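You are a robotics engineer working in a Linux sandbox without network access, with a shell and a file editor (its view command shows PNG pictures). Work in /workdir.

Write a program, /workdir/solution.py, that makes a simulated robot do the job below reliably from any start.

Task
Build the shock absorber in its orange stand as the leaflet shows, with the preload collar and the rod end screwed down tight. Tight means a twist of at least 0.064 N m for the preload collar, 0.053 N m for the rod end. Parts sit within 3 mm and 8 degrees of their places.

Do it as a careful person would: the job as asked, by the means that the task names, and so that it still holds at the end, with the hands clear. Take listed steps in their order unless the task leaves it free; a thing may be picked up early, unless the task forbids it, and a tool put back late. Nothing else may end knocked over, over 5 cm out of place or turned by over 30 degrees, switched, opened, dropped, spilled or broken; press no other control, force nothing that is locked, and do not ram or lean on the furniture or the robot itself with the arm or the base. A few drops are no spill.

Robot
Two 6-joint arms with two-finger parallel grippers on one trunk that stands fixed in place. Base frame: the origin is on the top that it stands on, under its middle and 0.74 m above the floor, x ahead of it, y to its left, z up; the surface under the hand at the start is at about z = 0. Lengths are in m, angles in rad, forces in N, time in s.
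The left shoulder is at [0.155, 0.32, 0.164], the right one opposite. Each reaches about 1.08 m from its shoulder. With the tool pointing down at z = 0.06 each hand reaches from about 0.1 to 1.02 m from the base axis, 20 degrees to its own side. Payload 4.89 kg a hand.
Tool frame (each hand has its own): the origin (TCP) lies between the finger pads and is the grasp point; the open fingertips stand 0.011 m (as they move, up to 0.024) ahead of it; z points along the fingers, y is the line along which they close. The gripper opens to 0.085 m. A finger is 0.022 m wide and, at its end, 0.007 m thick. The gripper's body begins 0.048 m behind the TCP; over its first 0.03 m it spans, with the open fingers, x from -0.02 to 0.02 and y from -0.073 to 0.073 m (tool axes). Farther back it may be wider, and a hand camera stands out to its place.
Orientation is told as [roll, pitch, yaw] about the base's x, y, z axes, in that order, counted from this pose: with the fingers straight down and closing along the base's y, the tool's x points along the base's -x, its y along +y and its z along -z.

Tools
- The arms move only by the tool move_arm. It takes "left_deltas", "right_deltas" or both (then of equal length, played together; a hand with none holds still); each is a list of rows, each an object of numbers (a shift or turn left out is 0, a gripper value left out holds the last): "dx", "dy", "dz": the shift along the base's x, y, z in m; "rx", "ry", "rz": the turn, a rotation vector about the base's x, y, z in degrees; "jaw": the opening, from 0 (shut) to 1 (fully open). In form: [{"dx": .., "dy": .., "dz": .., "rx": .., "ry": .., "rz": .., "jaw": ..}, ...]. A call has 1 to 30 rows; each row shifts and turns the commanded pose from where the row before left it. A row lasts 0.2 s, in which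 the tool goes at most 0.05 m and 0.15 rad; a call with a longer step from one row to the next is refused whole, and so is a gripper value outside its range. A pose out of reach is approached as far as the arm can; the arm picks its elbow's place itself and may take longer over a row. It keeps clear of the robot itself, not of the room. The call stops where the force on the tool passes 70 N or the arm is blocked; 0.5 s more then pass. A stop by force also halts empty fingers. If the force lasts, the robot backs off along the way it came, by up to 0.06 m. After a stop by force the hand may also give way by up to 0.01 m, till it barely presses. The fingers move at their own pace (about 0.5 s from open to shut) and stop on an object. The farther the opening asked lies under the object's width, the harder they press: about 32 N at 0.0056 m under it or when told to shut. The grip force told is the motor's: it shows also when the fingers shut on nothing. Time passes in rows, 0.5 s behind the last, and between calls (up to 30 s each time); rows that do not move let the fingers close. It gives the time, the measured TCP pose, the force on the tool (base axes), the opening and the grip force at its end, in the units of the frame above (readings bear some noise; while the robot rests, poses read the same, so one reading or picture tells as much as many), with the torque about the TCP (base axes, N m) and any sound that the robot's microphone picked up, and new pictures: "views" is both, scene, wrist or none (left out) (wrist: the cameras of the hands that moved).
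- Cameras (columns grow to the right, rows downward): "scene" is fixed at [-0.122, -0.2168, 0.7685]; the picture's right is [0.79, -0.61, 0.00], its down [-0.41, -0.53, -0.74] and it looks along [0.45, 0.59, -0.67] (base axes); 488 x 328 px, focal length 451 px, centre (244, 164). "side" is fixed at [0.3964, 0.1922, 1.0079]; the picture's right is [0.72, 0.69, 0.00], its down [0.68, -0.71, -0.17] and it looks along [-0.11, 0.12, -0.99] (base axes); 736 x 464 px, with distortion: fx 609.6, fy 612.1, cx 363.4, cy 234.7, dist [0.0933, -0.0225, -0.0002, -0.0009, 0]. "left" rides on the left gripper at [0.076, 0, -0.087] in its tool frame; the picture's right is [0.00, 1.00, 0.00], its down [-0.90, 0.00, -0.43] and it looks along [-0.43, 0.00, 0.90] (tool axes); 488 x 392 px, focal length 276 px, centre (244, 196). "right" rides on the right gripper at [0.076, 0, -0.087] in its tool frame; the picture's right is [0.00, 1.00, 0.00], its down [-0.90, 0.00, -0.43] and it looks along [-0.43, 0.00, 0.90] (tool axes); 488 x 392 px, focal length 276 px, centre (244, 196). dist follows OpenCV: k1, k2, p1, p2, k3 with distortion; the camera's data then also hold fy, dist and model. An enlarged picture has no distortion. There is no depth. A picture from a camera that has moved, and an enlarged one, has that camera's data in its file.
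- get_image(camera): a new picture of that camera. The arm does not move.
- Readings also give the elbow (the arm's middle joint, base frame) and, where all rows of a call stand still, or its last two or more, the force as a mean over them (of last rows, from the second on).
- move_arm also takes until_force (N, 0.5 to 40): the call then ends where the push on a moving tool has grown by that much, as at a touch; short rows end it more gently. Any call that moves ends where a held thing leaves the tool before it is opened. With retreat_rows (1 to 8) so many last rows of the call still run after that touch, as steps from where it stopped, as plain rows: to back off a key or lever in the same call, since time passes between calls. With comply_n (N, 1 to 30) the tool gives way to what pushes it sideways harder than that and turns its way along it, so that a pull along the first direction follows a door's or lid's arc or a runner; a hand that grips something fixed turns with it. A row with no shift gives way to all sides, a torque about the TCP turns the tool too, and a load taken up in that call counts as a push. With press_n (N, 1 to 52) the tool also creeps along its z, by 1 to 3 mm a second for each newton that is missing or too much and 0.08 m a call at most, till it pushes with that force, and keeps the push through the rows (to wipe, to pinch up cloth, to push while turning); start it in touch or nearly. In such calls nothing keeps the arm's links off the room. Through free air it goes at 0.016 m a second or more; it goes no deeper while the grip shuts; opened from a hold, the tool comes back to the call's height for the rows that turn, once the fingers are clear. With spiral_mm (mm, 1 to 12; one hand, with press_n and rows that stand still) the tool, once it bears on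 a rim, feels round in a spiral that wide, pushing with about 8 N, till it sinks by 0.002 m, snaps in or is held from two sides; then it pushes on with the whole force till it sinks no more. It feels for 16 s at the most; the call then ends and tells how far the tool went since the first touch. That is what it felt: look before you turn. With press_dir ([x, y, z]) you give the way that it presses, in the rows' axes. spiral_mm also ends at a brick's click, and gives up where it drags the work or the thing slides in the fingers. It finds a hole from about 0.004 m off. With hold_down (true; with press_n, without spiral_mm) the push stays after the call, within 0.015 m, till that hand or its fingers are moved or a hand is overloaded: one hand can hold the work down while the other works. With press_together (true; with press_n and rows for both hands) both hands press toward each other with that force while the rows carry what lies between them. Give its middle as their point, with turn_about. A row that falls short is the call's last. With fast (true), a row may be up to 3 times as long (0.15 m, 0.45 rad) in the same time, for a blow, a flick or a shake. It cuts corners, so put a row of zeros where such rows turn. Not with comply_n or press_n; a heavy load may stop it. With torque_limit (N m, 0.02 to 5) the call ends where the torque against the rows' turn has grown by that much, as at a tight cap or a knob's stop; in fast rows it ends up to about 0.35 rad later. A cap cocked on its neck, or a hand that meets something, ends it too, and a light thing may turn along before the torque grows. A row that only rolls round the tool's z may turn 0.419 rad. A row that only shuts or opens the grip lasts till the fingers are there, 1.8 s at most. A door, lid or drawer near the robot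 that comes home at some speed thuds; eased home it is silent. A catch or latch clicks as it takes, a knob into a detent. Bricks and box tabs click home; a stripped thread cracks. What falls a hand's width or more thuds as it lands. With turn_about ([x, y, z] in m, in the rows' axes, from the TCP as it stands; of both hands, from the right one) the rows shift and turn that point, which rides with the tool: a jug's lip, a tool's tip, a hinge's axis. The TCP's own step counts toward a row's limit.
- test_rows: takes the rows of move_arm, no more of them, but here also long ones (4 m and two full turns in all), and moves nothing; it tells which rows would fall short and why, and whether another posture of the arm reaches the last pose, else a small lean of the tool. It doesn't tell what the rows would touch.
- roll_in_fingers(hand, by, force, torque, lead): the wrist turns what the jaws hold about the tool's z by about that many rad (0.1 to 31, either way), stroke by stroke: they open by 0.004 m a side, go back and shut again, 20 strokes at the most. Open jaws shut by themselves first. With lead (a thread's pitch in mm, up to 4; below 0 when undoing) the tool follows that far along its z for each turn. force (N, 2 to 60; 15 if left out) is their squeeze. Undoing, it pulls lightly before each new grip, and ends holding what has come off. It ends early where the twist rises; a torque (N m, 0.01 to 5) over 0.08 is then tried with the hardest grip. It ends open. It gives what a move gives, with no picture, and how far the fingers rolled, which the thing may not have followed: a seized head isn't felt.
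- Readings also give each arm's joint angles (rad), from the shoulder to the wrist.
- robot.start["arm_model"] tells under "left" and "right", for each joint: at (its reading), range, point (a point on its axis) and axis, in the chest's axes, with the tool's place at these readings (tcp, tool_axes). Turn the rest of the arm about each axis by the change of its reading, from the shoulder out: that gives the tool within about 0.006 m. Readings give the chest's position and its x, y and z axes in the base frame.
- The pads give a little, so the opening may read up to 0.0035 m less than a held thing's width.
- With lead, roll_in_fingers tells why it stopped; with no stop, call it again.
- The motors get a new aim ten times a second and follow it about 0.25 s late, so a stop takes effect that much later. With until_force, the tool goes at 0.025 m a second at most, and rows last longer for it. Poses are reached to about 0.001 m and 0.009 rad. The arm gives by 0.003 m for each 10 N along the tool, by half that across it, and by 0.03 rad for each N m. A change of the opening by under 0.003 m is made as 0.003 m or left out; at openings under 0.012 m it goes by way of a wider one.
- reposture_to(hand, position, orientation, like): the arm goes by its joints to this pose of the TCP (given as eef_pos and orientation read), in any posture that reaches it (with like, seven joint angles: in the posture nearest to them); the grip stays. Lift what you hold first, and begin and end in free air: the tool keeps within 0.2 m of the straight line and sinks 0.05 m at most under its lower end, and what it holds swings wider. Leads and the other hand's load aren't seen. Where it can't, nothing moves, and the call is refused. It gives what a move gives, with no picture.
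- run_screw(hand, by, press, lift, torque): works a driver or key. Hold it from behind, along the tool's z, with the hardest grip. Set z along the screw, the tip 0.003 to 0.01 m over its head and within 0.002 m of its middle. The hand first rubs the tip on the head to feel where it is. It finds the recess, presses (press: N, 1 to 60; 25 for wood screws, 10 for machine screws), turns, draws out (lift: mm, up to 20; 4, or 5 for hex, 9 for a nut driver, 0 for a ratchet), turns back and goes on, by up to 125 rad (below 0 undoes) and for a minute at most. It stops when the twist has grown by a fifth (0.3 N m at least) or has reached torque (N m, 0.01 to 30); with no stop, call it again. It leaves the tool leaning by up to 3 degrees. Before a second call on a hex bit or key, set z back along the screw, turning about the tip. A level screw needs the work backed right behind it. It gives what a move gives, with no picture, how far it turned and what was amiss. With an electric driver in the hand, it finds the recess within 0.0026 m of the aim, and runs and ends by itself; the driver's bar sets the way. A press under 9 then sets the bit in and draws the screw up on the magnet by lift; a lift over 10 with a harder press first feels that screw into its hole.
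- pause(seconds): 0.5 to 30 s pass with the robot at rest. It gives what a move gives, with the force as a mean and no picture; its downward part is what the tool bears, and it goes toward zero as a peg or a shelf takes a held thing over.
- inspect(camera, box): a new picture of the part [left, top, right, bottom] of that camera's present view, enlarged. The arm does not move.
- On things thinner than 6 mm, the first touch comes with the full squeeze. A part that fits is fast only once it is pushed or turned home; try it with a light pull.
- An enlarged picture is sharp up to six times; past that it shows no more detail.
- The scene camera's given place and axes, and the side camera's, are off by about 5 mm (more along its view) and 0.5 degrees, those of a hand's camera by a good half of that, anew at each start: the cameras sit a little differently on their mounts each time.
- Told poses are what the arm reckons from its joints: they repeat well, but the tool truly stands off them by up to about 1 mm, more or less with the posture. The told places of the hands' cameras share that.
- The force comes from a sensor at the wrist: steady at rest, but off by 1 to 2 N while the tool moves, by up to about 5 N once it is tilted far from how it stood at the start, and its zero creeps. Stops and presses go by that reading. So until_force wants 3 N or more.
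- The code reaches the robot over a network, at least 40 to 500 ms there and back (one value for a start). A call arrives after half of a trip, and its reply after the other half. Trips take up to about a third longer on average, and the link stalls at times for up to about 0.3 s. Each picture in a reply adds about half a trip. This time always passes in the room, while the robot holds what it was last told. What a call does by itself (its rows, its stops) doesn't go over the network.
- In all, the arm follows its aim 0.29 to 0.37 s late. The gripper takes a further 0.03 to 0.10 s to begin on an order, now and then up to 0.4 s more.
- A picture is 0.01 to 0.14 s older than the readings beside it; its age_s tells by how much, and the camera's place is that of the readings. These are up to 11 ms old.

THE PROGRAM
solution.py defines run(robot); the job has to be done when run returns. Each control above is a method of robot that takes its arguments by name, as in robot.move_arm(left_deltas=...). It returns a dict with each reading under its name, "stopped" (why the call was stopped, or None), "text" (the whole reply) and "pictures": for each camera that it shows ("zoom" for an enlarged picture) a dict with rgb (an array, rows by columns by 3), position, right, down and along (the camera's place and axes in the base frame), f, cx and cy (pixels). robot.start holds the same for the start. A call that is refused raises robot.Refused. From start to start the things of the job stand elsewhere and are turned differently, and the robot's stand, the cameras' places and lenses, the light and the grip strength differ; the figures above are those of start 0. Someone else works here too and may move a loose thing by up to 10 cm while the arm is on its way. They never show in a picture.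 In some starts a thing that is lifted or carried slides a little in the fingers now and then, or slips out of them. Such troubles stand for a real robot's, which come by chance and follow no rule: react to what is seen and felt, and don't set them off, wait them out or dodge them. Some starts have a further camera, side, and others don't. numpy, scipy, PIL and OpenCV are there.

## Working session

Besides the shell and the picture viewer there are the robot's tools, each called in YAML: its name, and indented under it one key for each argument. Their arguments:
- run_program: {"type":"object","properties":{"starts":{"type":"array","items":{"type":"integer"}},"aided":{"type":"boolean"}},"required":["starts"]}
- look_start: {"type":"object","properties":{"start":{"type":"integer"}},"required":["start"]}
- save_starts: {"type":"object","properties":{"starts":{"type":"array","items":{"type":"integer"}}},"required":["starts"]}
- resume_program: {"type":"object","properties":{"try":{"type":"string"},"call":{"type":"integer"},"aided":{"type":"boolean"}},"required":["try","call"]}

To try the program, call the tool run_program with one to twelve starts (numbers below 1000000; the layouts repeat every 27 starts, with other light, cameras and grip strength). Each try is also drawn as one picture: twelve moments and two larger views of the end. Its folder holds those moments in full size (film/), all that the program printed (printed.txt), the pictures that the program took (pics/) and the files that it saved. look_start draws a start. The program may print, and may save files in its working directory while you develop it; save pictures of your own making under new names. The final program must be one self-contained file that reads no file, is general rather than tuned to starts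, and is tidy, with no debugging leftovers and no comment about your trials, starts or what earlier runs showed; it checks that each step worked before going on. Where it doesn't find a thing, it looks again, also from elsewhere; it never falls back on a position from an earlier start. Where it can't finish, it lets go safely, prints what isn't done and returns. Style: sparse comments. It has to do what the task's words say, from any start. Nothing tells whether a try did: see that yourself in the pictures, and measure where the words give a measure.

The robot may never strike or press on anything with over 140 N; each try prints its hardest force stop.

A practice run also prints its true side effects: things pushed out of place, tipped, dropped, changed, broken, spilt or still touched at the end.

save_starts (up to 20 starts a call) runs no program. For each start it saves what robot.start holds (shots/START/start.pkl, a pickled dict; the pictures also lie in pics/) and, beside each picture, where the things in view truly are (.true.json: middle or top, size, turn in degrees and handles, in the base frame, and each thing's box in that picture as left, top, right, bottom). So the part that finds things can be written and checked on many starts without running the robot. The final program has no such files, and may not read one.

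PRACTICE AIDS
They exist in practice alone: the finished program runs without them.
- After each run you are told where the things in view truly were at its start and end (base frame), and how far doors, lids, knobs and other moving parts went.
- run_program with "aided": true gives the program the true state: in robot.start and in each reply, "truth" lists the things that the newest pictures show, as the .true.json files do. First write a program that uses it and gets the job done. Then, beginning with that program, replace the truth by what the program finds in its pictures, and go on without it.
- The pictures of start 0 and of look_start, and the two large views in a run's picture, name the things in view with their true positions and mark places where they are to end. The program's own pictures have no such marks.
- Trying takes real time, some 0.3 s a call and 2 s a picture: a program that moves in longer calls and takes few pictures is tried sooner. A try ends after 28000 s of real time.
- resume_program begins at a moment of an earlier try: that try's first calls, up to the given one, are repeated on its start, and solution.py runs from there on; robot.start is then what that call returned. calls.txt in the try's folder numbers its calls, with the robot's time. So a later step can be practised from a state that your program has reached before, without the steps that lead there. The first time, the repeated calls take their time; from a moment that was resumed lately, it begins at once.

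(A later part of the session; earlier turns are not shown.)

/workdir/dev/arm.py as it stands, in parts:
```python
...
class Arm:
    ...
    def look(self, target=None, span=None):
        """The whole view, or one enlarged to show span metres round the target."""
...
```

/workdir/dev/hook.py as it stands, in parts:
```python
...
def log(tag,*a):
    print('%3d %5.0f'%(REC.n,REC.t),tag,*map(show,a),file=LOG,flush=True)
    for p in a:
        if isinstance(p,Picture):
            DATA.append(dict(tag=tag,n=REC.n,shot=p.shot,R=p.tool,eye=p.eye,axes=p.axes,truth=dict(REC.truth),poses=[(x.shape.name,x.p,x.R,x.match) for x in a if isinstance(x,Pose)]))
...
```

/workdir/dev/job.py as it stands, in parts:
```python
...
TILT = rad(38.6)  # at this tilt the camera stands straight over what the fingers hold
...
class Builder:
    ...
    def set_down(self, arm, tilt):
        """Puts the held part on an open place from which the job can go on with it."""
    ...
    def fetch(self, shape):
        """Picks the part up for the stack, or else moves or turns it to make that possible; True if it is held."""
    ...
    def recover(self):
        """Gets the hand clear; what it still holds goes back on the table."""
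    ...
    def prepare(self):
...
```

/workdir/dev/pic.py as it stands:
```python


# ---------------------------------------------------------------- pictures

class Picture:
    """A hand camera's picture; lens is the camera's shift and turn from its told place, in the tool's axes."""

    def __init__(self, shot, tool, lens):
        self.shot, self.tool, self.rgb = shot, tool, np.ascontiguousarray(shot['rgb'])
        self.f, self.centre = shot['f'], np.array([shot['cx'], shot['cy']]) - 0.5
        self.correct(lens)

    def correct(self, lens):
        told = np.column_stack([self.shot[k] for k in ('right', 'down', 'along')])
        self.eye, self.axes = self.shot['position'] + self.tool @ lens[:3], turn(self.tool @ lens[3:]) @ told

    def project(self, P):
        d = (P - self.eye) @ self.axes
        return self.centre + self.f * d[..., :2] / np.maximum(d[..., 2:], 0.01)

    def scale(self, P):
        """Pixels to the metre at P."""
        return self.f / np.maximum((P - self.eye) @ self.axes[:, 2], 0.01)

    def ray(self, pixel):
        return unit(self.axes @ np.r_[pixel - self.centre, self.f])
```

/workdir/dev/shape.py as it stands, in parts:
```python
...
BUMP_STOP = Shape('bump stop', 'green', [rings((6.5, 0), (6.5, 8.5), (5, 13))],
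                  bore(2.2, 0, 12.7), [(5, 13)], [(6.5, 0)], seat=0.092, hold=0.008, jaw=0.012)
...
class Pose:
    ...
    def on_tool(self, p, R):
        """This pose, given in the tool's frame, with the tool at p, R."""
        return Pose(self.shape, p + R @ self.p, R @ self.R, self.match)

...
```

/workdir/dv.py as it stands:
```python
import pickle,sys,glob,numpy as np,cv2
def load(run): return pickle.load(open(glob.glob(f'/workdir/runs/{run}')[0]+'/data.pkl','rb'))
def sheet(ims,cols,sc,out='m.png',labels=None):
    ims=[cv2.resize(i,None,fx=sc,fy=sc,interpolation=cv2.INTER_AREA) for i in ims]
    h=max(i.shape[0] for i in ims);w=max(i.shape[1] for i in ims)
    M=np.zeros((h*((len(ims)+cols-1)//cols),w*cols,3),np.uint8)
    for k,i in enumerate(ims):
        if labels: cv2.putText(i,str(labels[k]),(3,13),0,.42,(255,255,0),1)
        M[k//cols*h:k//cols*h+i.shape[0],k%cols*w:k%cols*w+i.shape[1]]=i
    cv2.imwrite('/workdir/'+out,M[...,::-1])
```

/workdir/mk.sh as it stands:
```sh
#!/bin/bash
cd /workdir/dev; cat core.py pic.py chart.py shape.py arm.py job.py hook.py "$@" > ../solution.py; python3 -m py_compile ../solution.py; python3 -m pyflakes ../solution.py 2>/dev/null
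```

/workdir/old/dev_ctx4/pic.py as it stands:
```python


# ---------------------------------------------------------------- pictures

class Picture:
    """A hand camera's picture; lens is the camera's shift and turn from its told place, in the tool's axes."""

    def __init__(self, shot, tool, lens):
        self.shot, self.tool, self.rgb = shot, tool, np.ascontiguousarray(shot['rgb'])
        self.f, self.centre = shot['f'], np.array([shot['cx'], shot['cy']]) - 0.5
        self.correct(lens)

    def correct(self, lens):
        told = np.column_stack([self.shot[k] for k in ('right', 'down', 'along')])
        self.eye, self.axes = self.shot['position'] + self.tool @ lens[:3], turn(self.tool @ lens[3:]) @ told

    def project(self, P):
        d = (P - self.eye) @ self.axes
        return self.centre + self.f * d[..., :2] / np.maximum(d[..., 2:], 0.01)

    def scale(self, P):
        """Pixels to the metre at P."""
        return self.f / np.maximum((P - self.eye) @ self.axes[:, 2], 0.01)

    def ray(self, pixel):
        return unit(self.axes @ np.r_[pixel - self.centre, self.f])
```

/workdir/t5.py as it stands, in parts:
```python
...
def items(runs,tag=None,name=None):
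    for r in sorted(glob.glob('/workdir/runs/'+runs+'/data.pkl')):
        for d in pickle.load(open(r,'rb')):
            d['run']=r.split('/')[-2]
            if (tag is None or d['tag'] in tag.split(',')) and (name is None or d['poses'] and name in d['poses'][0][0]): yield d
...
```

```bash
cd /workdir && grep -v identify runs/033_start0/log.txt | cut -c1-170 | sed -n 1,150p
```

```text
  6     8 stand <stand [253.9 316.5   3. ] ax [0. 0. 1.] m 0.59 yaw -0.5 err [ 3.9 -3.5] tilt 0 OLD>
 18    20 leaflet (array([0.4713, 0.2285, 0.    ]), array([0.4265, 0.655 , 0.    ]))
 18    20 swing right -220.0 100.0 11
 21    25 cap <cap [251.5 319.   88.4] ax [0. 0. 1.] m 0.84 err [ 1.5 -1. ] tilt 0> 
 24    30 cap <cap [247.9 316.8  88.4] ax [0. 0. 1.] m 0.84 err [-2.1 -3.2] tilt 0> 
 27    34 cap <cap [250.1 317.1  88.4] ax [0. 0. 1.] m 0.84 err [ 0.1 -2.9] tilt 0> 
 30    38 cap <cap [252.  321.6  88.4] ax [0. 0. 1.] m 0.74 err [2.  1.6] tilt 0> 
 33    41 cap <cap [249.9 322.9  88.4] ax [0. 0. 1.] m 0.74 err [-0.1  2.9] tilt 0> 
 33    41 lens [ 2.6976  0.7128  0.429   0.9144  1.2625 -1.6529 -2.8693  0.4316  0.0134] [ 0.1219 -0.0775 -0.0444  0.0083  0.1052  0.0721 -0.1671 -0.1554 -0.0022  0.0971]
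 37    46 stand <stand [248.  318.9   3. ] ax [0. 0. 1.] m 0.62 yaw -0.1 err [-2.  -1.1] tilt 0> <rod [248.7 319.9 134.8] ax [0. 0. 1.] m 0.90 err [-1.3 -0.1] tilt 0>
 41    50 peer <preload collar [199.5 341.7   6.2] ax [0. 0. 1.] m 0.71 err [-0.5 -1.3  0.3] tilt 0> True 
 44    62 grasp right True [0. 0.] (0, 0) 0.0
 45    62 hover <preload collar [198.9 341.7   6.2] ax [0. 0. 1.] m 0.73 err [-1.1 -1.3  0.3] tilt 0> 
 50    70 grip 0.0297 32.0 [-0.0003  0.     -0.0006]
 53    74 set down [0.2289 0.4272 0.    ] [0. 0.] [-0.002 -0.003  1.   ] 0.0011529129731056263
 62    85 peer <preload collar [228.3 427.1   6.2] ax [0. 0. 1.] m 0.69 err [-2.7 -0.9  0.2] tilt 0> True 
 64    93 grasp right True [170.   38.6] (0, 0) None
 65    93 hover <preload collar [228.9 426.9   6.2] ax [0. 0. 1.] m 0.70 err [-2.1 -1.1  0.2] tilt 0> 
 70   102 grip 0.03 31.9 [ 0.      0.0004 -0.    ]
 75   107 held <preload collar [248.7 319.  151.2] ax [-0.  0.  1.] m 0.72 err [-1.3  0.  -2.8] tilt 1>  <preload collar [248.9 319.6 153.6] ax [-0.  0.  1.] m 0.70 err [
 80   124 lowered True [0. 0. 0.] 0.04209514141881633 0.0442 0.8
 86   132 stack <preload collar [248.7 318.8  51.1] ax [0. 0. 1.] m 0.41 err [-1.3 -1.2  0.1] tilt 0>  0.0006894287247460607
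 86   132 swing right -225.0 90.0 10
 92   148 collar 0.25 False 90.0 31.1
 96   158 collar 0.5 False 90.0 31.5
100   169 collar 0.75 False 90.0 30.9
104   179 collar 1.0 False 90.0 31.7
108   189 collar 1.25 False 90.0 30.8
112   200 collar 1.5 False 90.0 31.5
116   210 collar 1.75 False 90.0 31.4
120   220 collar 2.0 False 90.0 31.2
124   231 collar 2.25 False 90.0 31.6
128   242 collar 2.5 False 90.0 31.1
132   253 STOP stopped in row 13 (right hand): the torque grew by the amount asked; the commanded pose is now the measured one
132   253 collar 2.75 True 89.0 30.8
136   262 collar 3.0 False 90.0 30.7
140   273 collar 3.25 False 90.0 31.2
144   283 collar 3.5 False 90.0 31.5
148   293 collar 3.75 False 90.0 31.2
152   303 collar 4.0 False 90.0 31.0
156   311 STOP stopped in row 4 (right hand): the torque grew by the amount asked; the commanded pose is now the measured one
156   311 collar 4.04 True 15.0 31.1
160   316 STOP stopped in row 4 (right hand): the torque grew by the amount asked; the commanded pose is now the measured one
160   316 collar 4.08 True 13.0 30.6
166   324 stack <preload collar [248.7 318.6  46.8] ax [0. 0. 1.] m 0.42 err [-1.3 -1.4 -0.2] tilt 0>  -0.003607283036599178
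170   327 peer <short spring [315.2 191.3   9. ] ax [0. 0. 1.] m 0.62 err [-1.8 -0.7  0. ] tilt 0> True 
172   332 grasp right True [70.  38.6] (0, 0) None
173   332 hover <short spring [315.5 192.1   9. ] ax [0. 0. 1.] m 0.66 err [-1.5  0.1  0. ] tilt 0> 
178   340 grip 0.0263 32.3 [-0.0001  0.      0.0003]
183   347 held <short spring [248.1 320.2 154.1] ax [-0. -0.  1.] m 0.58 err [-0.9  0.2 -1.9] tilt 1>  <short spring [248.6 320.3 155.7] ax [-0. -0.  1.] m 0.66 err [-0.4
188   363 lowered True [0. 0. 0.] 0.04746676918903028 0.049 1.4
194   372 stack <short spring [249.  320.   57.9] ax [0. 0. 1.] m 0.46 err [-1.  -0.  -0.1] tilt 0>  -6.7869704957077e-05
198   375 peer <spring coupler [ 88.2 307.7   6.5] ax [0. 0. 1.] m 0.65 err [-0.8 -0.3 -0.5] tilt 0> True 
199   375 ORACLE right hand would fall short: row 17, 18, 19, 20, 21, 22 (row 17: the arm would meet the robot's body; short by 0.011 m and 0.0 rad; no clear posture reac
200   375 ORACLE right hand would fall short: row 20, 21, 22, 23, 24, 25 (row 20: the arm would meet the robot's body; short by 0.011 m and 0.0 rad; no clear posture reac
201   375 ORACLE right hand would fall short: row 23, 24, 25, 26, 27 (row 23: the arm would meet the robot's body; short by 0.009 m and 0.0 rad; another posture of the ar
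202   375 ORACLE right hand would fall short: row 20, 21, 22, 23, 24, 25 (row 20: the arm would meet the other arm; short by 0.043 m and 0.14 rad; no clear posture reache
203   375 ORACLE right hand would fall short: row 10, 11, 12, 13, 14, 15 (row 10: the arm would meet the other arm; short by 0.021 m and 0.035 rad; no clear posture reach
204   375 ORACLE right hand would fall short: row 18, 19, 20, 21, 22, 23 (row 18: the arm would meet the robot's body; short by 0.011 m and 0.0 rad; no clear posture reac
205   375 ORACLE right hand would fall short: row 13, 14, 15, 16, 17 (row 13: the arm would meet the other arm; short by 0.005 m and 0.0 rad; another posture of the arm r
206   375 ORACLE right hand would fall short: row 11, 12, 13, 14, 15, 16 (row 11: the arm would meet the other arm; short by 0.011 m and 0.0 rad; no clear posture reaches
207   375 ORACLE right hand would fall short: row 15, 16, 17, 18, 19, 20 (row 15: the arm would meet the other arm; short by 0.008 m and 0.0 rad; no clear posture reaches
208   375 ORACLE right hand would fall short: row 10, 11, 12, 16, 17, 18, 19, 20, 21, 22 (row 10: the arm would meet the other arm; short by 0.006 m and 0.07 rad; no clea
209   375 ORACLE right hand would fall short: row 12, 13, 14, 15, 16, 17, 18, 19 (row 12: the arm would meet the other arm; short by 0.008 m and 0.087 rad; no clear postu
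210   375 ORACLE right hand would fall short: row 20, 21, 22, 23, 24, 25 (row 20: the arm would meet the robot's body; short by 0.011 m and 0.0 rad; no clear posture reac
211   375 ORACLE right hand would fall short: row 19, 20, 21, 22, 23, 24 (row 19: the arm would meet the robot's body; short by 0.011 m and 0.0 rad; no clear posture reac
212   375 ORACLE right hand would fall short: row 16, 17, 18, 19, 20, 21 (row 16: the arm would meet the robot's body; short by 0.009 m and 0.0 rad; no clear posture reac
213   375 ORACLE right hand would fall short: row 15, 16, 17, 18, 19 (row 15: the arm would meet the robot's body; short by 0.011 m and 0.0 rad; another posture of the ar
215   381 grasp right True [-80. -25.] (0, 0) -25.0
216   381 hover <spring coupler [ 87.1 307.6   6.5] ax [0. 0. 1.] m 0.69 err [-1.9 -0.4 -0.5] tilt 0> 
221   390 grip 0.028 32.1 [-0.     -0.0003  0.0002]
224   393 set down [0.138  0.3189 0.    ] [-80. -25.] [0.0045 0.0005 1.    ] 0.0
228   400 TROUBLE the right arm was stopped: out of reach
235   406 peer <spring coupler [136.9 318.9   6.5] ax [0. 0. 1.] m 0.68 err [-1.1 -1.1 -0.5] tilt 0> True 
237   413 grasp right True [120.   38.6] (0, 0) None
238   413 hover <spring coupler [136.7 319.2   6.5] ax [0. 0. 1.] m 0.74 err [-1.3 -0.8 -0.5] tilt 0> 
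243   421 grip 0.028 31.8 [-0.0006 -0.0005 -0.0001]
248   427 held <spring coupler [247.9 319.8 152. ] ax [0. 0. 1.] m 0.67 err [-1.1 -0.2 -2. ] tilt 1>  <spring coupler [248.5 319.5 154. ] ax [0. 0. 1.] m 0.74 err [-0.5 -
253   441 lowered True [0. 0. 0.] 0.06176016330404911 0.0635 1.1
259   450 stack <spring coupler [249.4 320.1  67.3] ax [0. 0. 1.] m 0.28 err [-1.6  0.1 -2.7] tilt 0>  -0.0026546229265908827
259   450 askew <spring coupler [249.4 320.1  68.5] ax [-0.18  0.2   0.96] m 0.33 err [-1.6  0.1 -1.5] tilt 0> 
265   463 grip 0.028 31.8 [ 0.      0.0001 -0.0003]
268   468 set down [0.2289 0.2105 0.    ] [140.      38.6747] [-0. -0.  1.] 0.0
276   483 stack <spring coupler [249.  320.   63.9] ax [0. 0. 1.] m 0.24 err [ 19.  110.   56.9] tilt 0>  -0.006086176037549573
276   483 askew <spring coupler [248.5 319.7  61.5] ax [ 0.09 -0.28  0.96] m 0.24 err [ 18.5 109.7  54.5] tilt 0> 
280   486 peer <spring coupler [228.7 209.7   6.5] ax [0. 0. 1.] m 0.72 err [-1.3 -0.3 -0.5] tilt 0> True 
282   492 grasp right True [160.   38.6] (0, 0) None
283   492 hover <spring coupler [228.  209.4   6.5] ax [0. 0. 1.] m 0.75 err [-2.  -0.6 -0.5] tilt 0> 
288   500 grip 0.028 32.2 [-0.      0.0002 -0.0003]
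293   506 held <spring coupler [248.7 319.  151.9] ax [-0. -0.  1.] m 0.68 err [-1.3 -0.  -2.1] tilt 0>  <spring coupler [248.7 319.7 153.7] ax [-0. -0.  1.] m 0.75 err [
298   520 lowered True [0. 0. 0.] 0.06156034043352514 0.0635 1.7
304   529 stack <spring coupler [248.7 319.9  70.1] ax [0. 0. 1.] m 0.41 err [-1.3 -0.1  0.1] tilt 0>  0.00011158897478383278
308   532 peer <bump stop [158.1 260.1   6.5] ax [0. 0. 1.] m 0.81 err [-0.9 -0.9 -0.5] tilt 0> True 
310   537 grasp right True [150.   38.6] (0, 0) None
311   537 hover <bump stop [157.5 259.6   6.5] ax [0. 0. 1.] m 0.87 err [-1.5 -1.4 -0.5] tilt 0> 
316   545 grip 0.0129 2.4 [-0.0001  0.0001  0.0002]
321   550 held <bump stop [248.5 319.4 152.9] ax [-0.03 -0.01  1.  ] m 0.81 err [-1.5  0.4 -2.1] tilt 3>  <bump stop [248.7 320.5 153.8] ax [0. 0. 1.] m 0.87 err [-1.3  1
325   561 lowered True [0. 0. 0.] 0.08859343851786972 0.092 1.3
331   569 stack <bump stop [248.7 319.1  98.7] ax [0. 0. 1.] m 0.60 err [-1.3 -0.9 -0.3] tilt 0>  0.00022796201424245266
335   571 peer <long spring [367.5 241.3  23. ] ax [0. 0. 1.] m 0.71 err [-0.5 -1.7  0. ] tilt 0> True 
337   576 grasp right True [140.   38.6] (0, 0) None
338   576 hover <long spring [366.8 242.   23. ] ax [0. 0. 1.] m 0.70 err [-1.2 -1.   0. ] tilt 0> 
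343   587 grip 0.0263 31.5 [-0.0004  0.0001  0.0002]
344   589 STOP stopped in row 4 (right hand): the held thing left the tool; the commanded pose is now the measured one
344   589 TROUBLE it slipped out of the fingers
350   595 peer <long spring [348.9 256.5  13.3] ax [-0.73  0.68  0.  ] m 0.52 err [-1.1 -0.5 -0.7] tilt 90> True 
352   600 grasp right True [137.0269  38.    ] (0, 0.005) 38.0
353   600 hover <long spring [347.4 256.8  13.3] ax [-0.74  0.67  0.  ] m 0.29 err [-2.6 -0.2 -0.7] tilt 90> 
353   600 TROUBLE it is no longer where it was seen
359   606 peer <long spring [348.5 256.8  13.3] ax [-0.73  0.68  0.  ] m 0.51 err [-1.5 -0.2 -0.7] tilt 90> True 
361   612 grasp right True [317.2623  12.    ] (-0.006, 0) 12.000000000000002
362   612 hover <long spring [348.6 256.4  13.3] ax [-0.74  0.68  0.  ] m 0.39 err [-1.4 -0.6 -0.7] tilt 90> 
367   622 grip 0.0269 31.5 [-0.0011 -0.0001 -0.0007]
370   626 set down [0.303  0.2236 0.    ] [-20.  12.] [-0.94    0.3411 -0.0014] 0.0
379   638 peer <long spring [294.9 226.9  23. ] ax [0. 0. 1.] m 0.51 err [-10.1   1.9   9. ] tilt 90> True 
381   641 grasp right True [10.  38.6] (0, 0) None
382   641 hover <long spring [299.1 225.8  23. ] ax [0. 0. 1.] m 0.25 err [-5.9  0.8  9. ] tilt 90> 
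382   641 TROUBLE it is no longer where it was seen
388   647 peer <long spring [304.4 223.3  13.3] ax [-0.94  0.34  0.  ] m 0.57 err [-0.6 -1.7 -0.7] tilt 90> True 
391   659 grasp right True [159.9224  52.    ] (0, 0) -37.99999999999999
392   659 hover <long spring [302.6 224.6  13.3] ax [-0.94  0.34  0.  ] m 0.34 err [-2.4 -0.4 -0.7] tilt 90> 
392   659 TROUBLE it is no longer where it was seen
398   665 peer <long spring [302.4 223.7  13.3] ax [-0.94  0.34  0.  ] m 0.55 err [-2.6 -1.3 -0.7] tilt 90> True 
400   670 grasp right True [160.2272  45.    ] (0, 0) -42.0
401   670 hover <long spring [301.9 224.9  13.3] ax [-0.94  0.34  0.  ] m 0.28 err [-3.1 -0.1 -0.7] tilt 90> 
401   670 TROUBLE it is no longer where it was seen
407   676 peer <long spring [303.3 224.7  13.3] ax [-0.94  0.35  0.  ] m 0.51 err [-1.7 -0.3 -0.7] tilt 90> True 
409   682 grasp right True [339.7939 -36.    ] (0, 0) 54.0
410   682 hover <long spring [301.6 224.4  13.3] ax [-0.94  0.35  0.  ] m 0.67 err [-3.4 -0.6 -0.7] tilt 90> 
415   691 grip 0.0269 31.7 [-0.0004 -0.0001  0.0002]
416   693 STOP stopped in row 4 (right hand): the held thing left the tool; the commanded pose is now the measured one
416   693 TROUBLE it slipped out of the fingers
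422   698 peer <long spring [294.  231.6  13.3] ax [-0.93  0.37  0.  ] m 0.64 err [-3.  -0.4 -0.7] tilt 90> True 
425   707 grasp right True [158.1398  52.    ] (0, 0) -37.99999999999999
426   707 hover <long spring [294.7 231.7  13.3] ax [-0.93  0.36  0.  ] m 0.28 err [-2.3 -0.3 -0.7] tilt 90> 
426   707 TROUBLE it is no longer where it was seen
432   713 peer <long spring [295.3 232.1  13.3] ax [-0.93  0.36  0.  ] m 0.54 err [-1.7  0.1 -0.7] tilt 90> True 
434   717 grasp right True [158.6471  45.    ] (0, 0) -42.0
435   717 hover <long spring [294.  232.   13.3] ax [-0.93  0.36  0.  ] m 0.28 err [-3.   0.  -0.7] tilt 90> 
435   717 TROUBLE it is no longer where it was seen
441   723 peer <long spring [295.1 232.2  13.3] ax [-0.93  0.36  0.  ] m 0.53 err [-1.9  0.2 -0.7] tilt 90> True 
443   728 grasp right True [338.6233 -36.    ] (0, 0) 54.0
444   728 hover <long spring [293.9 231.9  13.3] ax [-0.93  0.37  0.  ] m 0.61 err [-3.1 -0.1 -0.7] tilt 90> 
449   738 grip 0.0269 31.7 [ 0.0007 -0.0004 -0.    ]
452   742 STOP stopped in row 4 (right hand): the held thing left the tool; the commanded pose is now the measured one
452   742 TROUBLE it slipped out of the fingers
458   747 peer <long spring [301.2 247.4  23. ] ax [0. 0. 1.] m 0.02 err [103.2 -28.6   0. ] tilt 0> True 
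462   750 peer <long spring [197.  275.5  23. ] ax [0. 0. 1.] m 0.61 err [-1.  -0.5  0. ] tilt 0> True 
464   756 grasp right True [ 0.  38.6] (0, 0) None
465   756 hover <long spring [197.5 275.3  23. ] ax [0. 0. 1.] m 0.67 err [-0.5 -0.7  0. ] tilt 0> 
```

```bash
cd /workdir && grep -E "grip|grasp|TROUBLE|set down|STOP" runs/033_start1/log.txt | cut -c1-150 | sed -n 1,60p
```

```text
 46    86 grasp right True [-170.    38.6] (0, 0) None
 52    96 grip 0.0299 19.6 [-0.0002 -0.0006  0.0002]
126   306 STOP stopped in row 5 (right hand): the torque grew by the amount asked; the commanded pose is now the measured one
130   313 STOP stopped in row 5 (right hand): the torque grew by the amount asked; the commanded pose is now the measured one
142   338 grasp right True [150.   38.6] (0, 0) None
148   349 grip 0.0265 19.6 [ 0.0004 -0.0001  0.001 ]
170   396 grasp right True [-150.    38.6] (0, 0) None
176   406 grip 0.0 15.9 [-0.0005  0.0006  0.0002]
176   406 TROUBLE the fingers did not close on it
191   433 grasp right True [100.   38.6] (0, 0) None
197   443 grip 0.0283 19.5 [-0.0004 -0.     -0.0001]
219   488 grasp right True [160.   38.6] (0, 0) None
225   498 grip 0.0129 1.8 [0.0002 0.     0.0003]
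225   498 TROUBLE the fingers did not close on it
234   513 grasp right True [140.   38.6] (0, 0) None
240   523 grip 0.0129 0.4 [-0.0003  0.0002 -0.0004]
240   523 TROUBLE the fingers did not close on it
249   539 grasp right True [120.   38.6] (0, 0) None
255   549 grip 0.0129 0.9 [ 0.0001  0.0002 -0.0001]
255   549 TROUBLE the fingers did not close on it
266   572 grasp right True [10.  38.6] (0, 0) None
272   582 grip 0.0129 1.0 [-0.0002  0.0002 -0.0001]
272   582 TROUBLE the fingers did not close on it
283   598 grasp right True [-20.   0.] (0, 0) 0.0
289   609 grip 0.0124 0.1 [-0.0001  0.0004  0.    ]
289   609 TROUBLE the fingers did not close on it
298   623 grasp right True [10.  0.] (0, 0) 0.0
304   634 grip 0.0124 0.4 [-0.      0.0002 -0.0002]
304   634 TROUBLE the fingers did not close on it
313   648 grasp right True [30.  0.] (0, 0) 0.0
319   659 grip 0.0129 0.9 [ 0.     -0.0003  0.0001]
319   659 TROUBLE the fingers did not close on it
328   674 grasp right True [50.  0.] (0, 0) 0.0
334   686 grip 0.0129 0.7 [ 0.0001 -0.0004  0.0001]
334   686 TROUBLE the fingers did not close on it
343   701 grasp right True [-40.   0.] (0, 0) 0.0
349   712 grip 0.0129 1.3 [0.0002 0.0001 0.0004]
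349   712 TROUBLE the fingers did not close on it
358   726 grasp right True [-60.   0.] (0, 0) 0.0
364   737 grip 0.0129 1.4 [ 0.     -0.0003  0.    ]
364   737 TROUBLE the fingers did not close on it
373   752 grasp right True [-80.   0.] (0, 0) 0.0
379   763 grip 0.0124 0.8 [-0.0004 -0.0005  0.    ]
379   763 TROUBLE the fingers did not close on it
388   777 grasp right True [-100.    0.] (0, 0) 0.0
394   788 grip 0.0129 0.9 [-0.0001 -0.0003  0.0001]
394   788 TROUBLE the fingers did not close on it
403   803 grasp right True [-120.    0.] (0, 0) 0.0
409   814 grip 0.0136 2.9 [-0.     -0.     -0.0002]
410   816 STOP stopped in row 4 (right hand): the held thing left the tool; the commanded pose is now the measured one
410   816 TROUBLE it slipped out of the fingers
455   828 TROUBLE the fingers cannot get round it
494   853 TROUBLE the fingers cannot get round it
533   878 TROUBLE the fingers cannot get round it
572   902 TROUBLE the fingers cannot get round it
611   928 TROUBLE the fingers cannot get round it
650   952 TROUBLE the fingers cannot get round it
689   977 TROUBLE the fingers cannot get round it
728  1002 TROUBLE the fingers cannot get round it
769  1026 TROUBLE the fingers cannot get round it
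```

```bash
cd /workdir && grep -v identify runs/033_start0/log.txt | cut -c1-150 | sed -n 151,200p; grep -hE "stack|askew" runs/033_start[14]/log.txt | cut -c1-130; python3 t5.py '033_start*' stack,askew coupler
```

```text
470   768 grip 0.0269 31.5 [-0.0003  0.0006 -0.0004]
476   780 held <long spring [247.5 320.3 168.9] ax [-0. -0.  1.] m 0.58 err [-1.5  0.3 -1.1] tilt 0>  <long spring [248.6 319.6 169.9] ax [-0. -0.  1.
481   794 lowered True [0. 0. 0.] 0.07202538001653089 0.073 1.2
487   803 stack <long spring [248.4 319.8  95.8] ax [0. 0. 1.] m 0.47 err [-1.6 -0.2 -0.2] tilt 0>  -0.00015420863663728746
491   806 peer <spring seat [383.7 289.9  14.2] ax [-0.99  0.16  0.  ] m 0.32 err [ 54.7 -26.1   8.2] tilt 0> True 
495   808 peer <spring seat [327.6 316.    6. ] ax [0. 0. 1.] m 0.73 err [-1.4 -0.   0. ] tilt 0> True 
497   815 grasp right True [150.   38.6] (0, 0) None
498   815 hover <spring seat [327.4 315.3   6. ] ax [0. 0. 1.] m 0.80 err [-1.6 -0.7  0. ] tilt 0> 
503   823 grip 0.0283 31.2 [-0.0002 -0.0003  0.0001]
508   828 held <spring seat [248.3 319.6 151.8] ax [0. 0. 1.] m 0.75 err [-1.7 -0.4 -1.2] tilt 1>  <spring seat [248.7 320.  153.2] ax [0. 0. 1.] m 0.
512   837 lowered True [0. 0. 0.] 0.11453172856823506 0.1155 1.4
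518   844 stack <spring seat [249.  319.9 122.2] ax [0. 0. 1.] m 0.47 err [-1.  -0.1  0.2] tilt 0>  0.0007202349436140898
522   847 peer <rod end [387.8 288.2   4.8] ax [ 0.85  0.52 -0.08] m 0.56 err [-1.2 -0.8 -0.2] tilt 95> True 
524   850 grasp right True [211.2237   0.    ] (0, 0) 0.0
525   850 hover <rod end [386.9 288.4   4.8] ax [ 0.86  0.5  -0.08] m 0.66 err [-2.1 -0.6 -0.2] tilt 95> 
530   858 grip 0.012 31.8 [ 0.0004 -0.0005 -0.0002]
533   866 set down [0.3323 0.2481 0.    ] [80.  0.] [-0.174  -0.9809 -0.0867] 0.0008790719636171847
542   879 peer <rod end [331.7 246.4   4.8] ax [-0.2  -0.98 -0.08] m 0.60 err [-0.3 -0.6 -0.2] tilt 95> True 
544   884 grasp right True [78.4924 47.    ] (0, 0) None
545   884 hover <rod end [330.9 246.7   4.8] ax [-0.16 -0.98 -0.08] m 0.71 err [-1.1 -0.3 -0.2] tilt 95> 
550   892 grip 0.0101 32.3 [-0.0003 -0.0001  0.0003]
554   903 rod end heading 0.41000000000000014 327.5326367633149
556   905 held <rod end [248.3 320.4 157.2] ax [0. 0. 1.] m 0.71 err [ 0.3 -0.6  0.2] tilt 1>  <rod end [248.3 320.4 156.5] ax [0. 0. 1.] m 0.71 err [
560   911 lowered True [0.0021 0.0034 0.    ] 0.13513684601954754 0.1318 2.5
561   911 held <rod end [250.7 323.3 148.1] ax [0. 0. 1.] m 0.71 err [-0.3  0.3 -0.9] tilt 1>  <rod end [250.7 323.3 148.8] ax [0. 0. 1.] m 0.71 err [
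561   911 foot 0.1344384775608889 0.1344384775608889
563   914 lift 0.20000000000000018
568   922 lowered True [0. 0. 0.] 0.13229557874426595 0.1318 1.2
569   922 held <rod end [249.5 319.6 146.2] ax [-0. -0.  1.] m 0.71 err [ 0.5 -0.4 -0.8] tilt 1>  <rod end [249.5 319.6 145.9] ax [-0. -0.  1.] m 0.71
569   922 foot 0.1325606628021277 0.1344384775608889
575   929 stack <rod end [248.6 318.8 145.6] ax [0. 0. 1.] m 0.67 err [-1.4 -1.2  0.6] tilt 0>  0.00013853650370967974
583   945 rod end 0.42 0.01
587   953 rod end 0.92 0.01
591   961 rod end 1.42 0.01
595   969 rod end 1.92 0.01
599   977 rod end 2.42 0.01
603   985 rod end 2.92 0.01
607   993 rod end 3.42 0.0
611  1001 rod end 3.92 0.0
615  1008 rod end 4.42 0.01
619  1016 rod end 4.92 0.01
623  1024 rod end 5.42 0.0
627  1035 rod end 5.92 0.02
631  1046 rod end 6.42 0.18
636  1053 stack <rod end [248.7 318.7 140.9] ax [0. 0. 1.] m 0.67 err [-1.3 -1.3 -0.1] tilt 0>  -0.004567596538447627
 68   132 stack <preload collar [249.4 269.5  51.4] ax [0. 0. 1.] m 0.37 err [-0.6 -0.5  0.4] tilt 0>  0.0009003663615385696
136   325 stack <preload collar [249.3 270.5  47. ] ax [0. 0. 1.] m 0.37 err [-0.7  0.5  0. ] tilt 0>  -0.003422686881280876
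164   384 stack <short spring [249.4 269.8  58.7] ax [0. 0. 1.] m 0.40 err [-0.6 -0.2  0.7] tilt 0>  0.0007448428671858534
213   477 stack <spring coupler [249.4 270.6  71.1] ax [0. 0. 1.] m 0.36 err [-0.6  0.6  1.1] tilt 0>  0.0010583519255712992
 70   114 stack <preload collar [299.3 -30.   49.2] ax [0. 0. 1.] m 0.43 err [-0.7 -0.  -1.8] tilt 0>  -0.0012638006529243836
130   293 stack <preload collar [299.  -30.3  45.3] ax [0. 0. 1.] m 0.40 err [-1.  -0.3 -1.7] tilt 0>  -0.005130864457305213
158   338 stack <short spring [299.2 -29.9  57. ] ax [0. 0. 1.] m 0.51 err [-0.8  0.1 -1. ] tilt 0>  -0.0010151563482310513
186   379 stack <spring coupler [299.5 -30.2  69.6] ax [0. 0. 1.] m 0.40 err [-0.5 -0.2 -0.4] tilt 0>  -0.0004134953394905466
229   444 stack <bump stop [299.2 -29.9  97.6] ax [0. 0. 1.] m 0.56 err [-0.8  0.1 -1.4] tilt 0>  -0.0009156405479213148
257   488 stack <long spring [299.4 -30.1  94.7] ax [0. 0. 1.] m 0.45 err [-1.6 -0.1 -1.3] tilt 0>  -0.0012695421741883567
285   531 stack <spring seat [299.5 -30.2 121.1] ax [0. 0. 1.] m 0.56 err [-0.5 -0.2 -0.9] tilt 0>  -0.0003994428616286988
321   579 stack <rod end [298.8 -29.6 144.2] ax [0. 0. 1.] m 0.66 err [-1.2  0.4 -0.8] tilt 0>  -0.0012682526600279187
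382   696 stack <rod end [299.2 -30.3 140. ] ax [0. 0. 1.] m 0.75 err [-0.8 -0.3 -1. ] tilt 0>  -0.00549785922315546
```

View /workdir/m.png

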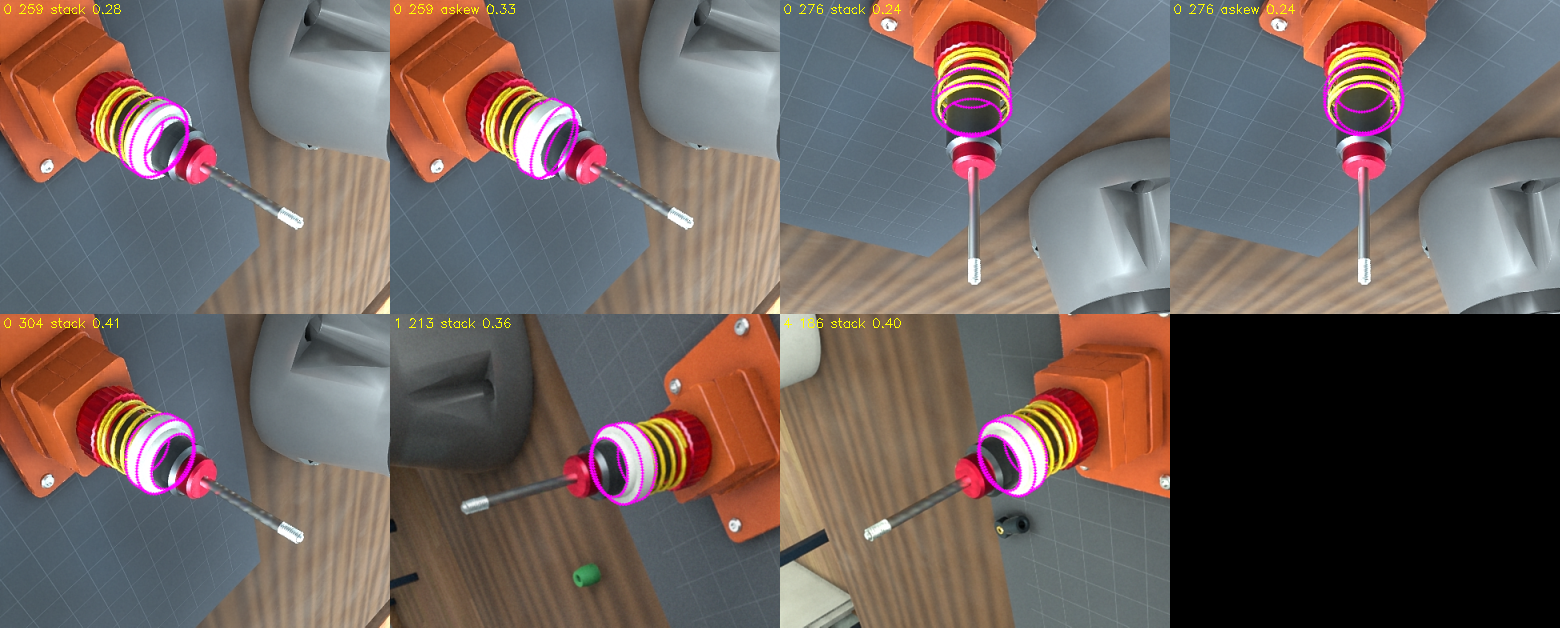

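```bash
cd /workdir && grep -n "BUMP_STOP" old/dev_ctx4/*.py | cut -c1-200; grep -n "arm.grip(" old/dev_ctx4/job.py; for f in runs/02[5-9]*/log.txt runs/03[0-3]*/log.txt; do grep -A1 "hover <bump" $f | grep grip | sed "s|^|$f |" | cut -c1-100; done | head -40; cat dev/e21.py dev/e20.py
```

```text
old/dev_ctx4/job.py:428:        spins = {BUMP_STOP: spins[:2], ROD_END: spins[2:]}.get(part.shape, spins[:0])
old/dev_ctx4/job.py:456:            slides_home = shape in (BUMP_STOP, SEAT) and foot[2] < self.rod[2] - 0.007
old/dev_ctx4/shape.py:44:BUMP_STOP = Shape('bump stop', 'green', [rings((6.5, 0), (6.5, 8.5), (5, 13))],
old/dev_ctx4/shape.py:52:PARTS = [COLLAR, SHORT_SPRING, COUPLER, BUMP_STOP, LONG_SPRING, SEAT, ROD_END]
364:        arm.grip(part.shape.width - 0.008 if part.shape.width > 0.02 else 0)
375:        arm.grip(self.opening(arm, shape))
501:            arm.grip(COLLAR.width - 0.008)
508:            arm.grip(0.04)
549:            arm.grip(0)
555:            arm.grip(0.022)
569:            arm.grip(max(arm.jaw, min(arm.width + 0.012, MAX_JAW)))
runs/033_start0/log.txt 316   545 grip 0.0129 2.4 [-0.0001  0.0001  0.0002]
runs/033_start1/log.txt 225   498 grip 0.0129 1.8 [0.0002 0.     0.0003]
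runs/033_start1/log.txt 240   523 grip 0.0129 0.4 [-0.0003  0.0002 -0.0004]
runs/033_start1/log.txt 255   549 grip 0.0129 0.9 [ 0.0001  0.0002 -0.0001]
runs/033_start1/log.txt 272   582 grip 0.0129 1.0 [-0.0002  0.0002 -0.0001]
runs/033_start1/log.txt 289   609 grip 0.0124 0.1 [-0.0001  0.0004  0.    ]
runs/033_start1/log.txt 304   634 grip 0.0124 0.4 [-0.      0.0002 -0.0002]
runs/033_start1/log.txt 319   659 grip 0.0129 0.9 [ 0.     -0.0003  0.0001]
runs/033_start1/log.txt 334   686 grip 0.0129 0.7 [ 0.0001 -0.0004  0.0001]
runs/033_start1/log.txt 349   712 grip 0.0129 1.3 [0.0002 0.0001 0.0004]
runs/033_start1/log.txt 364   737 grip 0.0129 1.4 [ 0.     -0.0003  0.    ]
runs/033_start1/log.txt 379   763 grip 0.0124 0.8 [-0.0004 -0.0005  0.    ]
runs/033_start1/log.txt 394   788 grip 0.0129 0.9 [-0.0001 -0.0003  0.0001]
runs/033_start1/log.txt 409   814 grip 0.0136 2.9 [-0.     -0.     -0.0002]
runs/033_start4/log.txt 199   398 grip 0.0127 0.7 [0.0002 0.0002 0.0003]
runs/033_start4/log.txt 214   417 grip 0.0127 2.2 [-0.0003  0.0005 -0.0005]
def experiment(robot):
    def f(n):
        r=robot.pause(seconds=1); print(n,r['left_eef_pos'],r['left_contact_force'],r['left_moment'])
    def m(dz): robot.move_arm(left_deltas=[dict(dz=dz/3)]*3)
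    f('hover'); f('hover'); m(-.004); f('lower'); m(.004); f('up')
    robot.move_arm(left_deltas=[dict(dz=-.002)]*10,until_force=4); f('down')
    robot.move_arm(left_deltas=[dict(jaw=.25)]); f('open'); m(.016); f('empty up'); m(-.002); f('empty')
def experiment(robot):
    b=Builder(robot); b.find_stand(); stand=b.table.stand
    b.worker=arm=b.arms['left' if stand.p[1]<0 else 'right']; b.rod=np.r_[stand.p[:2],ROD_TIP.seat]
    l=b.arms['left']
    if l.q[1]<-1.3:
        for q in (Q_PARK,np.array([2.45,-.65,1.6,.95,1.571,2.45]),np.array([2.45,-.5,1.9,1.4,1.571,2.45])):
            p,R=forward('left',q)
            try:
                r=robot.reposture_to(hand='left',position=list(map(float,p)),orientation=list(map(float,Rotation.from_matrix(R@TOOL_DOWN).as_euler('xyz'))),like=list(map(float,np.insert(q,2,0))))
                print(r['text'][:700]); l.take(r); l.aim_p,l.aim_R=l.p,l.R; break
            except robot.Refused as e: print('refused',e)
        return
    b.map_table(); b.plan_swing(); b.calibrate(); b.eye_heading=bearing(b.table.stand.R[:,0])
    while not b.fetch(ROD_END): pass
    h=b.rod_end_heading()
    b.travel(arm,b.upright_pose(b.rod+.03*UP,h))
    off={1:.003*level(h),4:-.0035*level(h),2:0*UP,3:.003*level(h+1.57)}[{270:1,-30:4,-130:2}.get(int(round(stand.p[1]*100))*10,3)]
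    arm.line(*b.upright_pose(b.rod+.006*UP,h),still=2)
    log('held',arm.held.on_tool(arm.p,arm.R),arm.look(b.rod+.008*UP,.06))
    arm.settle(*b.upright_pose(b.rod+off+.006*UP,h))
    t=arm.lower(.014); print('touch',t,arm.held.on_tool(arm.p,arm.R).p-b.rod,arm.force,off)
    log('held',arm.held.on_tool(arm.p,arm.R),arm.look(b.rod+.008*UP,.06))
    t0=robot.t
    r=robot.move_arm(**{arm.side+'_deltas':[dict(dx=0.)]*3},press_n=8,press_dir=[0,0,-1],spiral_mm=5)
    arm.take(r); arm.aim_p,arm.aim_R=arm.p,arm.R
    print(r['stopped'],[l for l in r['text'].splitlines() if ':' not in l[:24] or 'spiral' in l or 'felt' in l],robot.t-t0,arm.held.on_tool(arm.p,arm.R).p-b.rod,arm.force,arm.width)
    log('held',arm.held.on_tool(arm.p,arm.R),arm.look(b.rod+.008*UP,.06))
    b.release(arm); arm.line(arm.aim_p-.05*arm.aim_R[:,2]); arm.look(); print(robot.truth['rod end'])
```

```bash
cd /workdir && cat > dev/e22.py <<'E'
def experiment(robot):
    b=Builder(robot); b.prepare(); arm=b.worker
    BUMP_STOP.jaw=0.010
    while not b.fetch(BUMP_STOP): pass
    b.set_down(arm,TILT)
    for jaw in (.0115,.011,.010,.009,.008,.006,0):
        BUMP_STOP.jaw=jaw
        try:
            while not b.fetch(BUMP_STOP): pass
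            print(jaw,arm.width,arm.squeeze)
            log('held',arm.held.on_tool(arm.p,arm.R),arm.look(arm.held.on_tool(arm.p,arm.R).middle,.025))
            b.set_down(arm,TILT)
        except Trouble as t: print(jaw,t,arm.width,arm.squeeze); b.recover()
E
./mk.sh e22.py
```

```text
(no output)
```

run_program:
  starts: [1,4]
  aided: true

```text
start 1: the program ran to its end; ended at 358 s after 206 calls; force stops 0; side effects: none; picture: runs/034_start1/film.png
truly, at the start (base frame, m): short spring middle [0.204, 0.198, 0.009], turned -9.0 degrees; spring coupler middle [0.191, 0.343, 0.007], turned 35.0 degrees; bump stop middle [0.094, 0.249, 0.007], turned -74.0 degrees; long spring middle [0.376, 0.332, 0.023], turned 156.0 degrees; spring seat middle [0.172, 0.046, 0.006], turned -1.0 degrees; preload collar middle [0.245, 0.111, 0.006], turned 142.0 degrees; rod end middle [0.306, 0.353, 0.005], turned 64.0 degrees; peg stand middle [0.31, 0.08, 0.009], turned -90.0 degrees; leaflet middle [0.53, 0.405, 0.133], turned -89.0 degrees; shock body middle [0.25, 0.27, 0.075], turned -90.0 degrees; gearbox cover middle [0.325, -0.178, 0.016], turned -87.0 degrees; skate bearing middle [0.226, -0.138, 0.017], turned -90.0 degrees; skate bearing middle [0.184, -0.138, 0.017], turned -90.0 degrees; skate bearing middle [0.226, -0.18, 0.017], turned -90.0 degrees; bearing rack middle [0.205, -0.18, 0.009], turned -90.0 degrees; skate bearing middle [0.184, -0.18, 0.017], turned -90.0 degrees
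truly, at the end (base frame, m): short spring middle [0.204, 0.198, 0.009], turned -9.0 degrees; spring coupler middle [0.191, 0.343, 0.007], turned 35.0 degrees; bump stop middle [0.071, 0.205, 0.007], turned -103.0 degrees; long spring middle [0.376, 0.332, 0.023], turned 156.0 degrees; spring seat middle [0.172, 0.046, 0.006], turned -1.0 degrees; preload collar middle [0.245, 0.111, 0.006], turned 142.0 degrees; rod end middle [0.306, 0.353, 0.005], turned 64.0 degrees; shock body middle [0.25, 0.27, 0.075], turned -90.0 degrees; peg stand middle [0.31, 0.08, 0.009], turned -90.0 degrees; skate bearing middle [0.184, -0.138, 0.017], turned -90.0 degrees; skate bearing middle [0.226, -0.138, 0.017], turned -90.0 degrees; bearing rack middle [0.205, -0.18, 0.009], turned -90.0 degrees; skate bearing middle [0.226, -0.18, 0.017], turned -90.0 degrees
0.0115 0.0129 2.5
0.011 0.0124 3.3
0.01 0.0124 6.5
0.009 0.012 6.1
0.008 0.012 8.6
0.006 0.0129 14.0
0 0.0108 20.7
calls 206 t 357.8 cpu 16

start 4: the program ran to its end; ended at 289 s after 208 calls; force stops 0; side effects: none; picture: runs/034_start4/film.png
truly, at the start (base frame, m): short spring middle [0.288, -0.125, 0.009], turned 17.0 degrees; spring coupler middle [0.297, 0.099, 0.007], turned 158.0 degrees; bump stop middle [0.32, 0.027, 0.007], turned 12.0 degrees; long spring middle [0.454, -0.064, 0.023], turned 18.0 degrees; spring seat middle [0.494, -0.273, 0.006], turned 164.0 degrees; preload collar middle [0.23, -0.006, 0.006], turned 78.0 degrees; rod end middle [0.214, -0.117, 0.005], turned -66.0 degrees; leaflet middle [0.627, 0.112, 0.133], turned -90.0 degrees; shock body middle [0.3, -0.03, 0.075], turned -90.0 degrees; leaflet middle [0.619, -0.72, 0.133], turned -90.0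 degrees; gearbox cover middle [0.375, -0.478, 0.016], turned -87.0 degrees
truly, at the end (base frame, m): short spring middle [0.288, -0.125, 0.009], turned 17.0 degrees; spring coupler middle [0.297, 0.099, 0.007], turned 158.0 degrees; bump stop middle [0.364, 0.079, 0.007], turned -161.0 degrees; long spring middle [0.454, -0.064, 0.023], turned 18.0 degrees; spring seat middle [0.494, -0.273, 0.006], turned 164.0 degrees; preload collar middle [0.23, -0.006, 0.006], turned 78.0 degrees; rod end middle [0.214, -0.117, 0.005], turned -66.0 degrees; shock body middle [0.3, -0.03, 0.075], turned -90.0 degrees; leaflet middle [0.627, 0.112, 0.133], turned -90.0 degrees; peg stand middle [0.36, -0.22, 0.009], turned -90.0 degrees
0.0115 0.0127 3.7
0.011 0.0132 4.1
0.01 0.0124 4.4
0.009 0.0124 8.8
0.008 0.0127 12.4
0.006 0.0116 12.7
0 0.0132 26.7
0 it slipped out of the fingers 0.0 20.7
calls 208 t 288.6 cpu 17
```

```bash
cd /workdir && python3 - <<'E'
from t5 import *
D=list(items('034_start*','held'))
sheet([d['shot']['rgb'].copy() for d in D],7,.45,labels=['%s %d'%(d['run'][9:],d['n']) for d in D])
E
```

```text
(no output)
```

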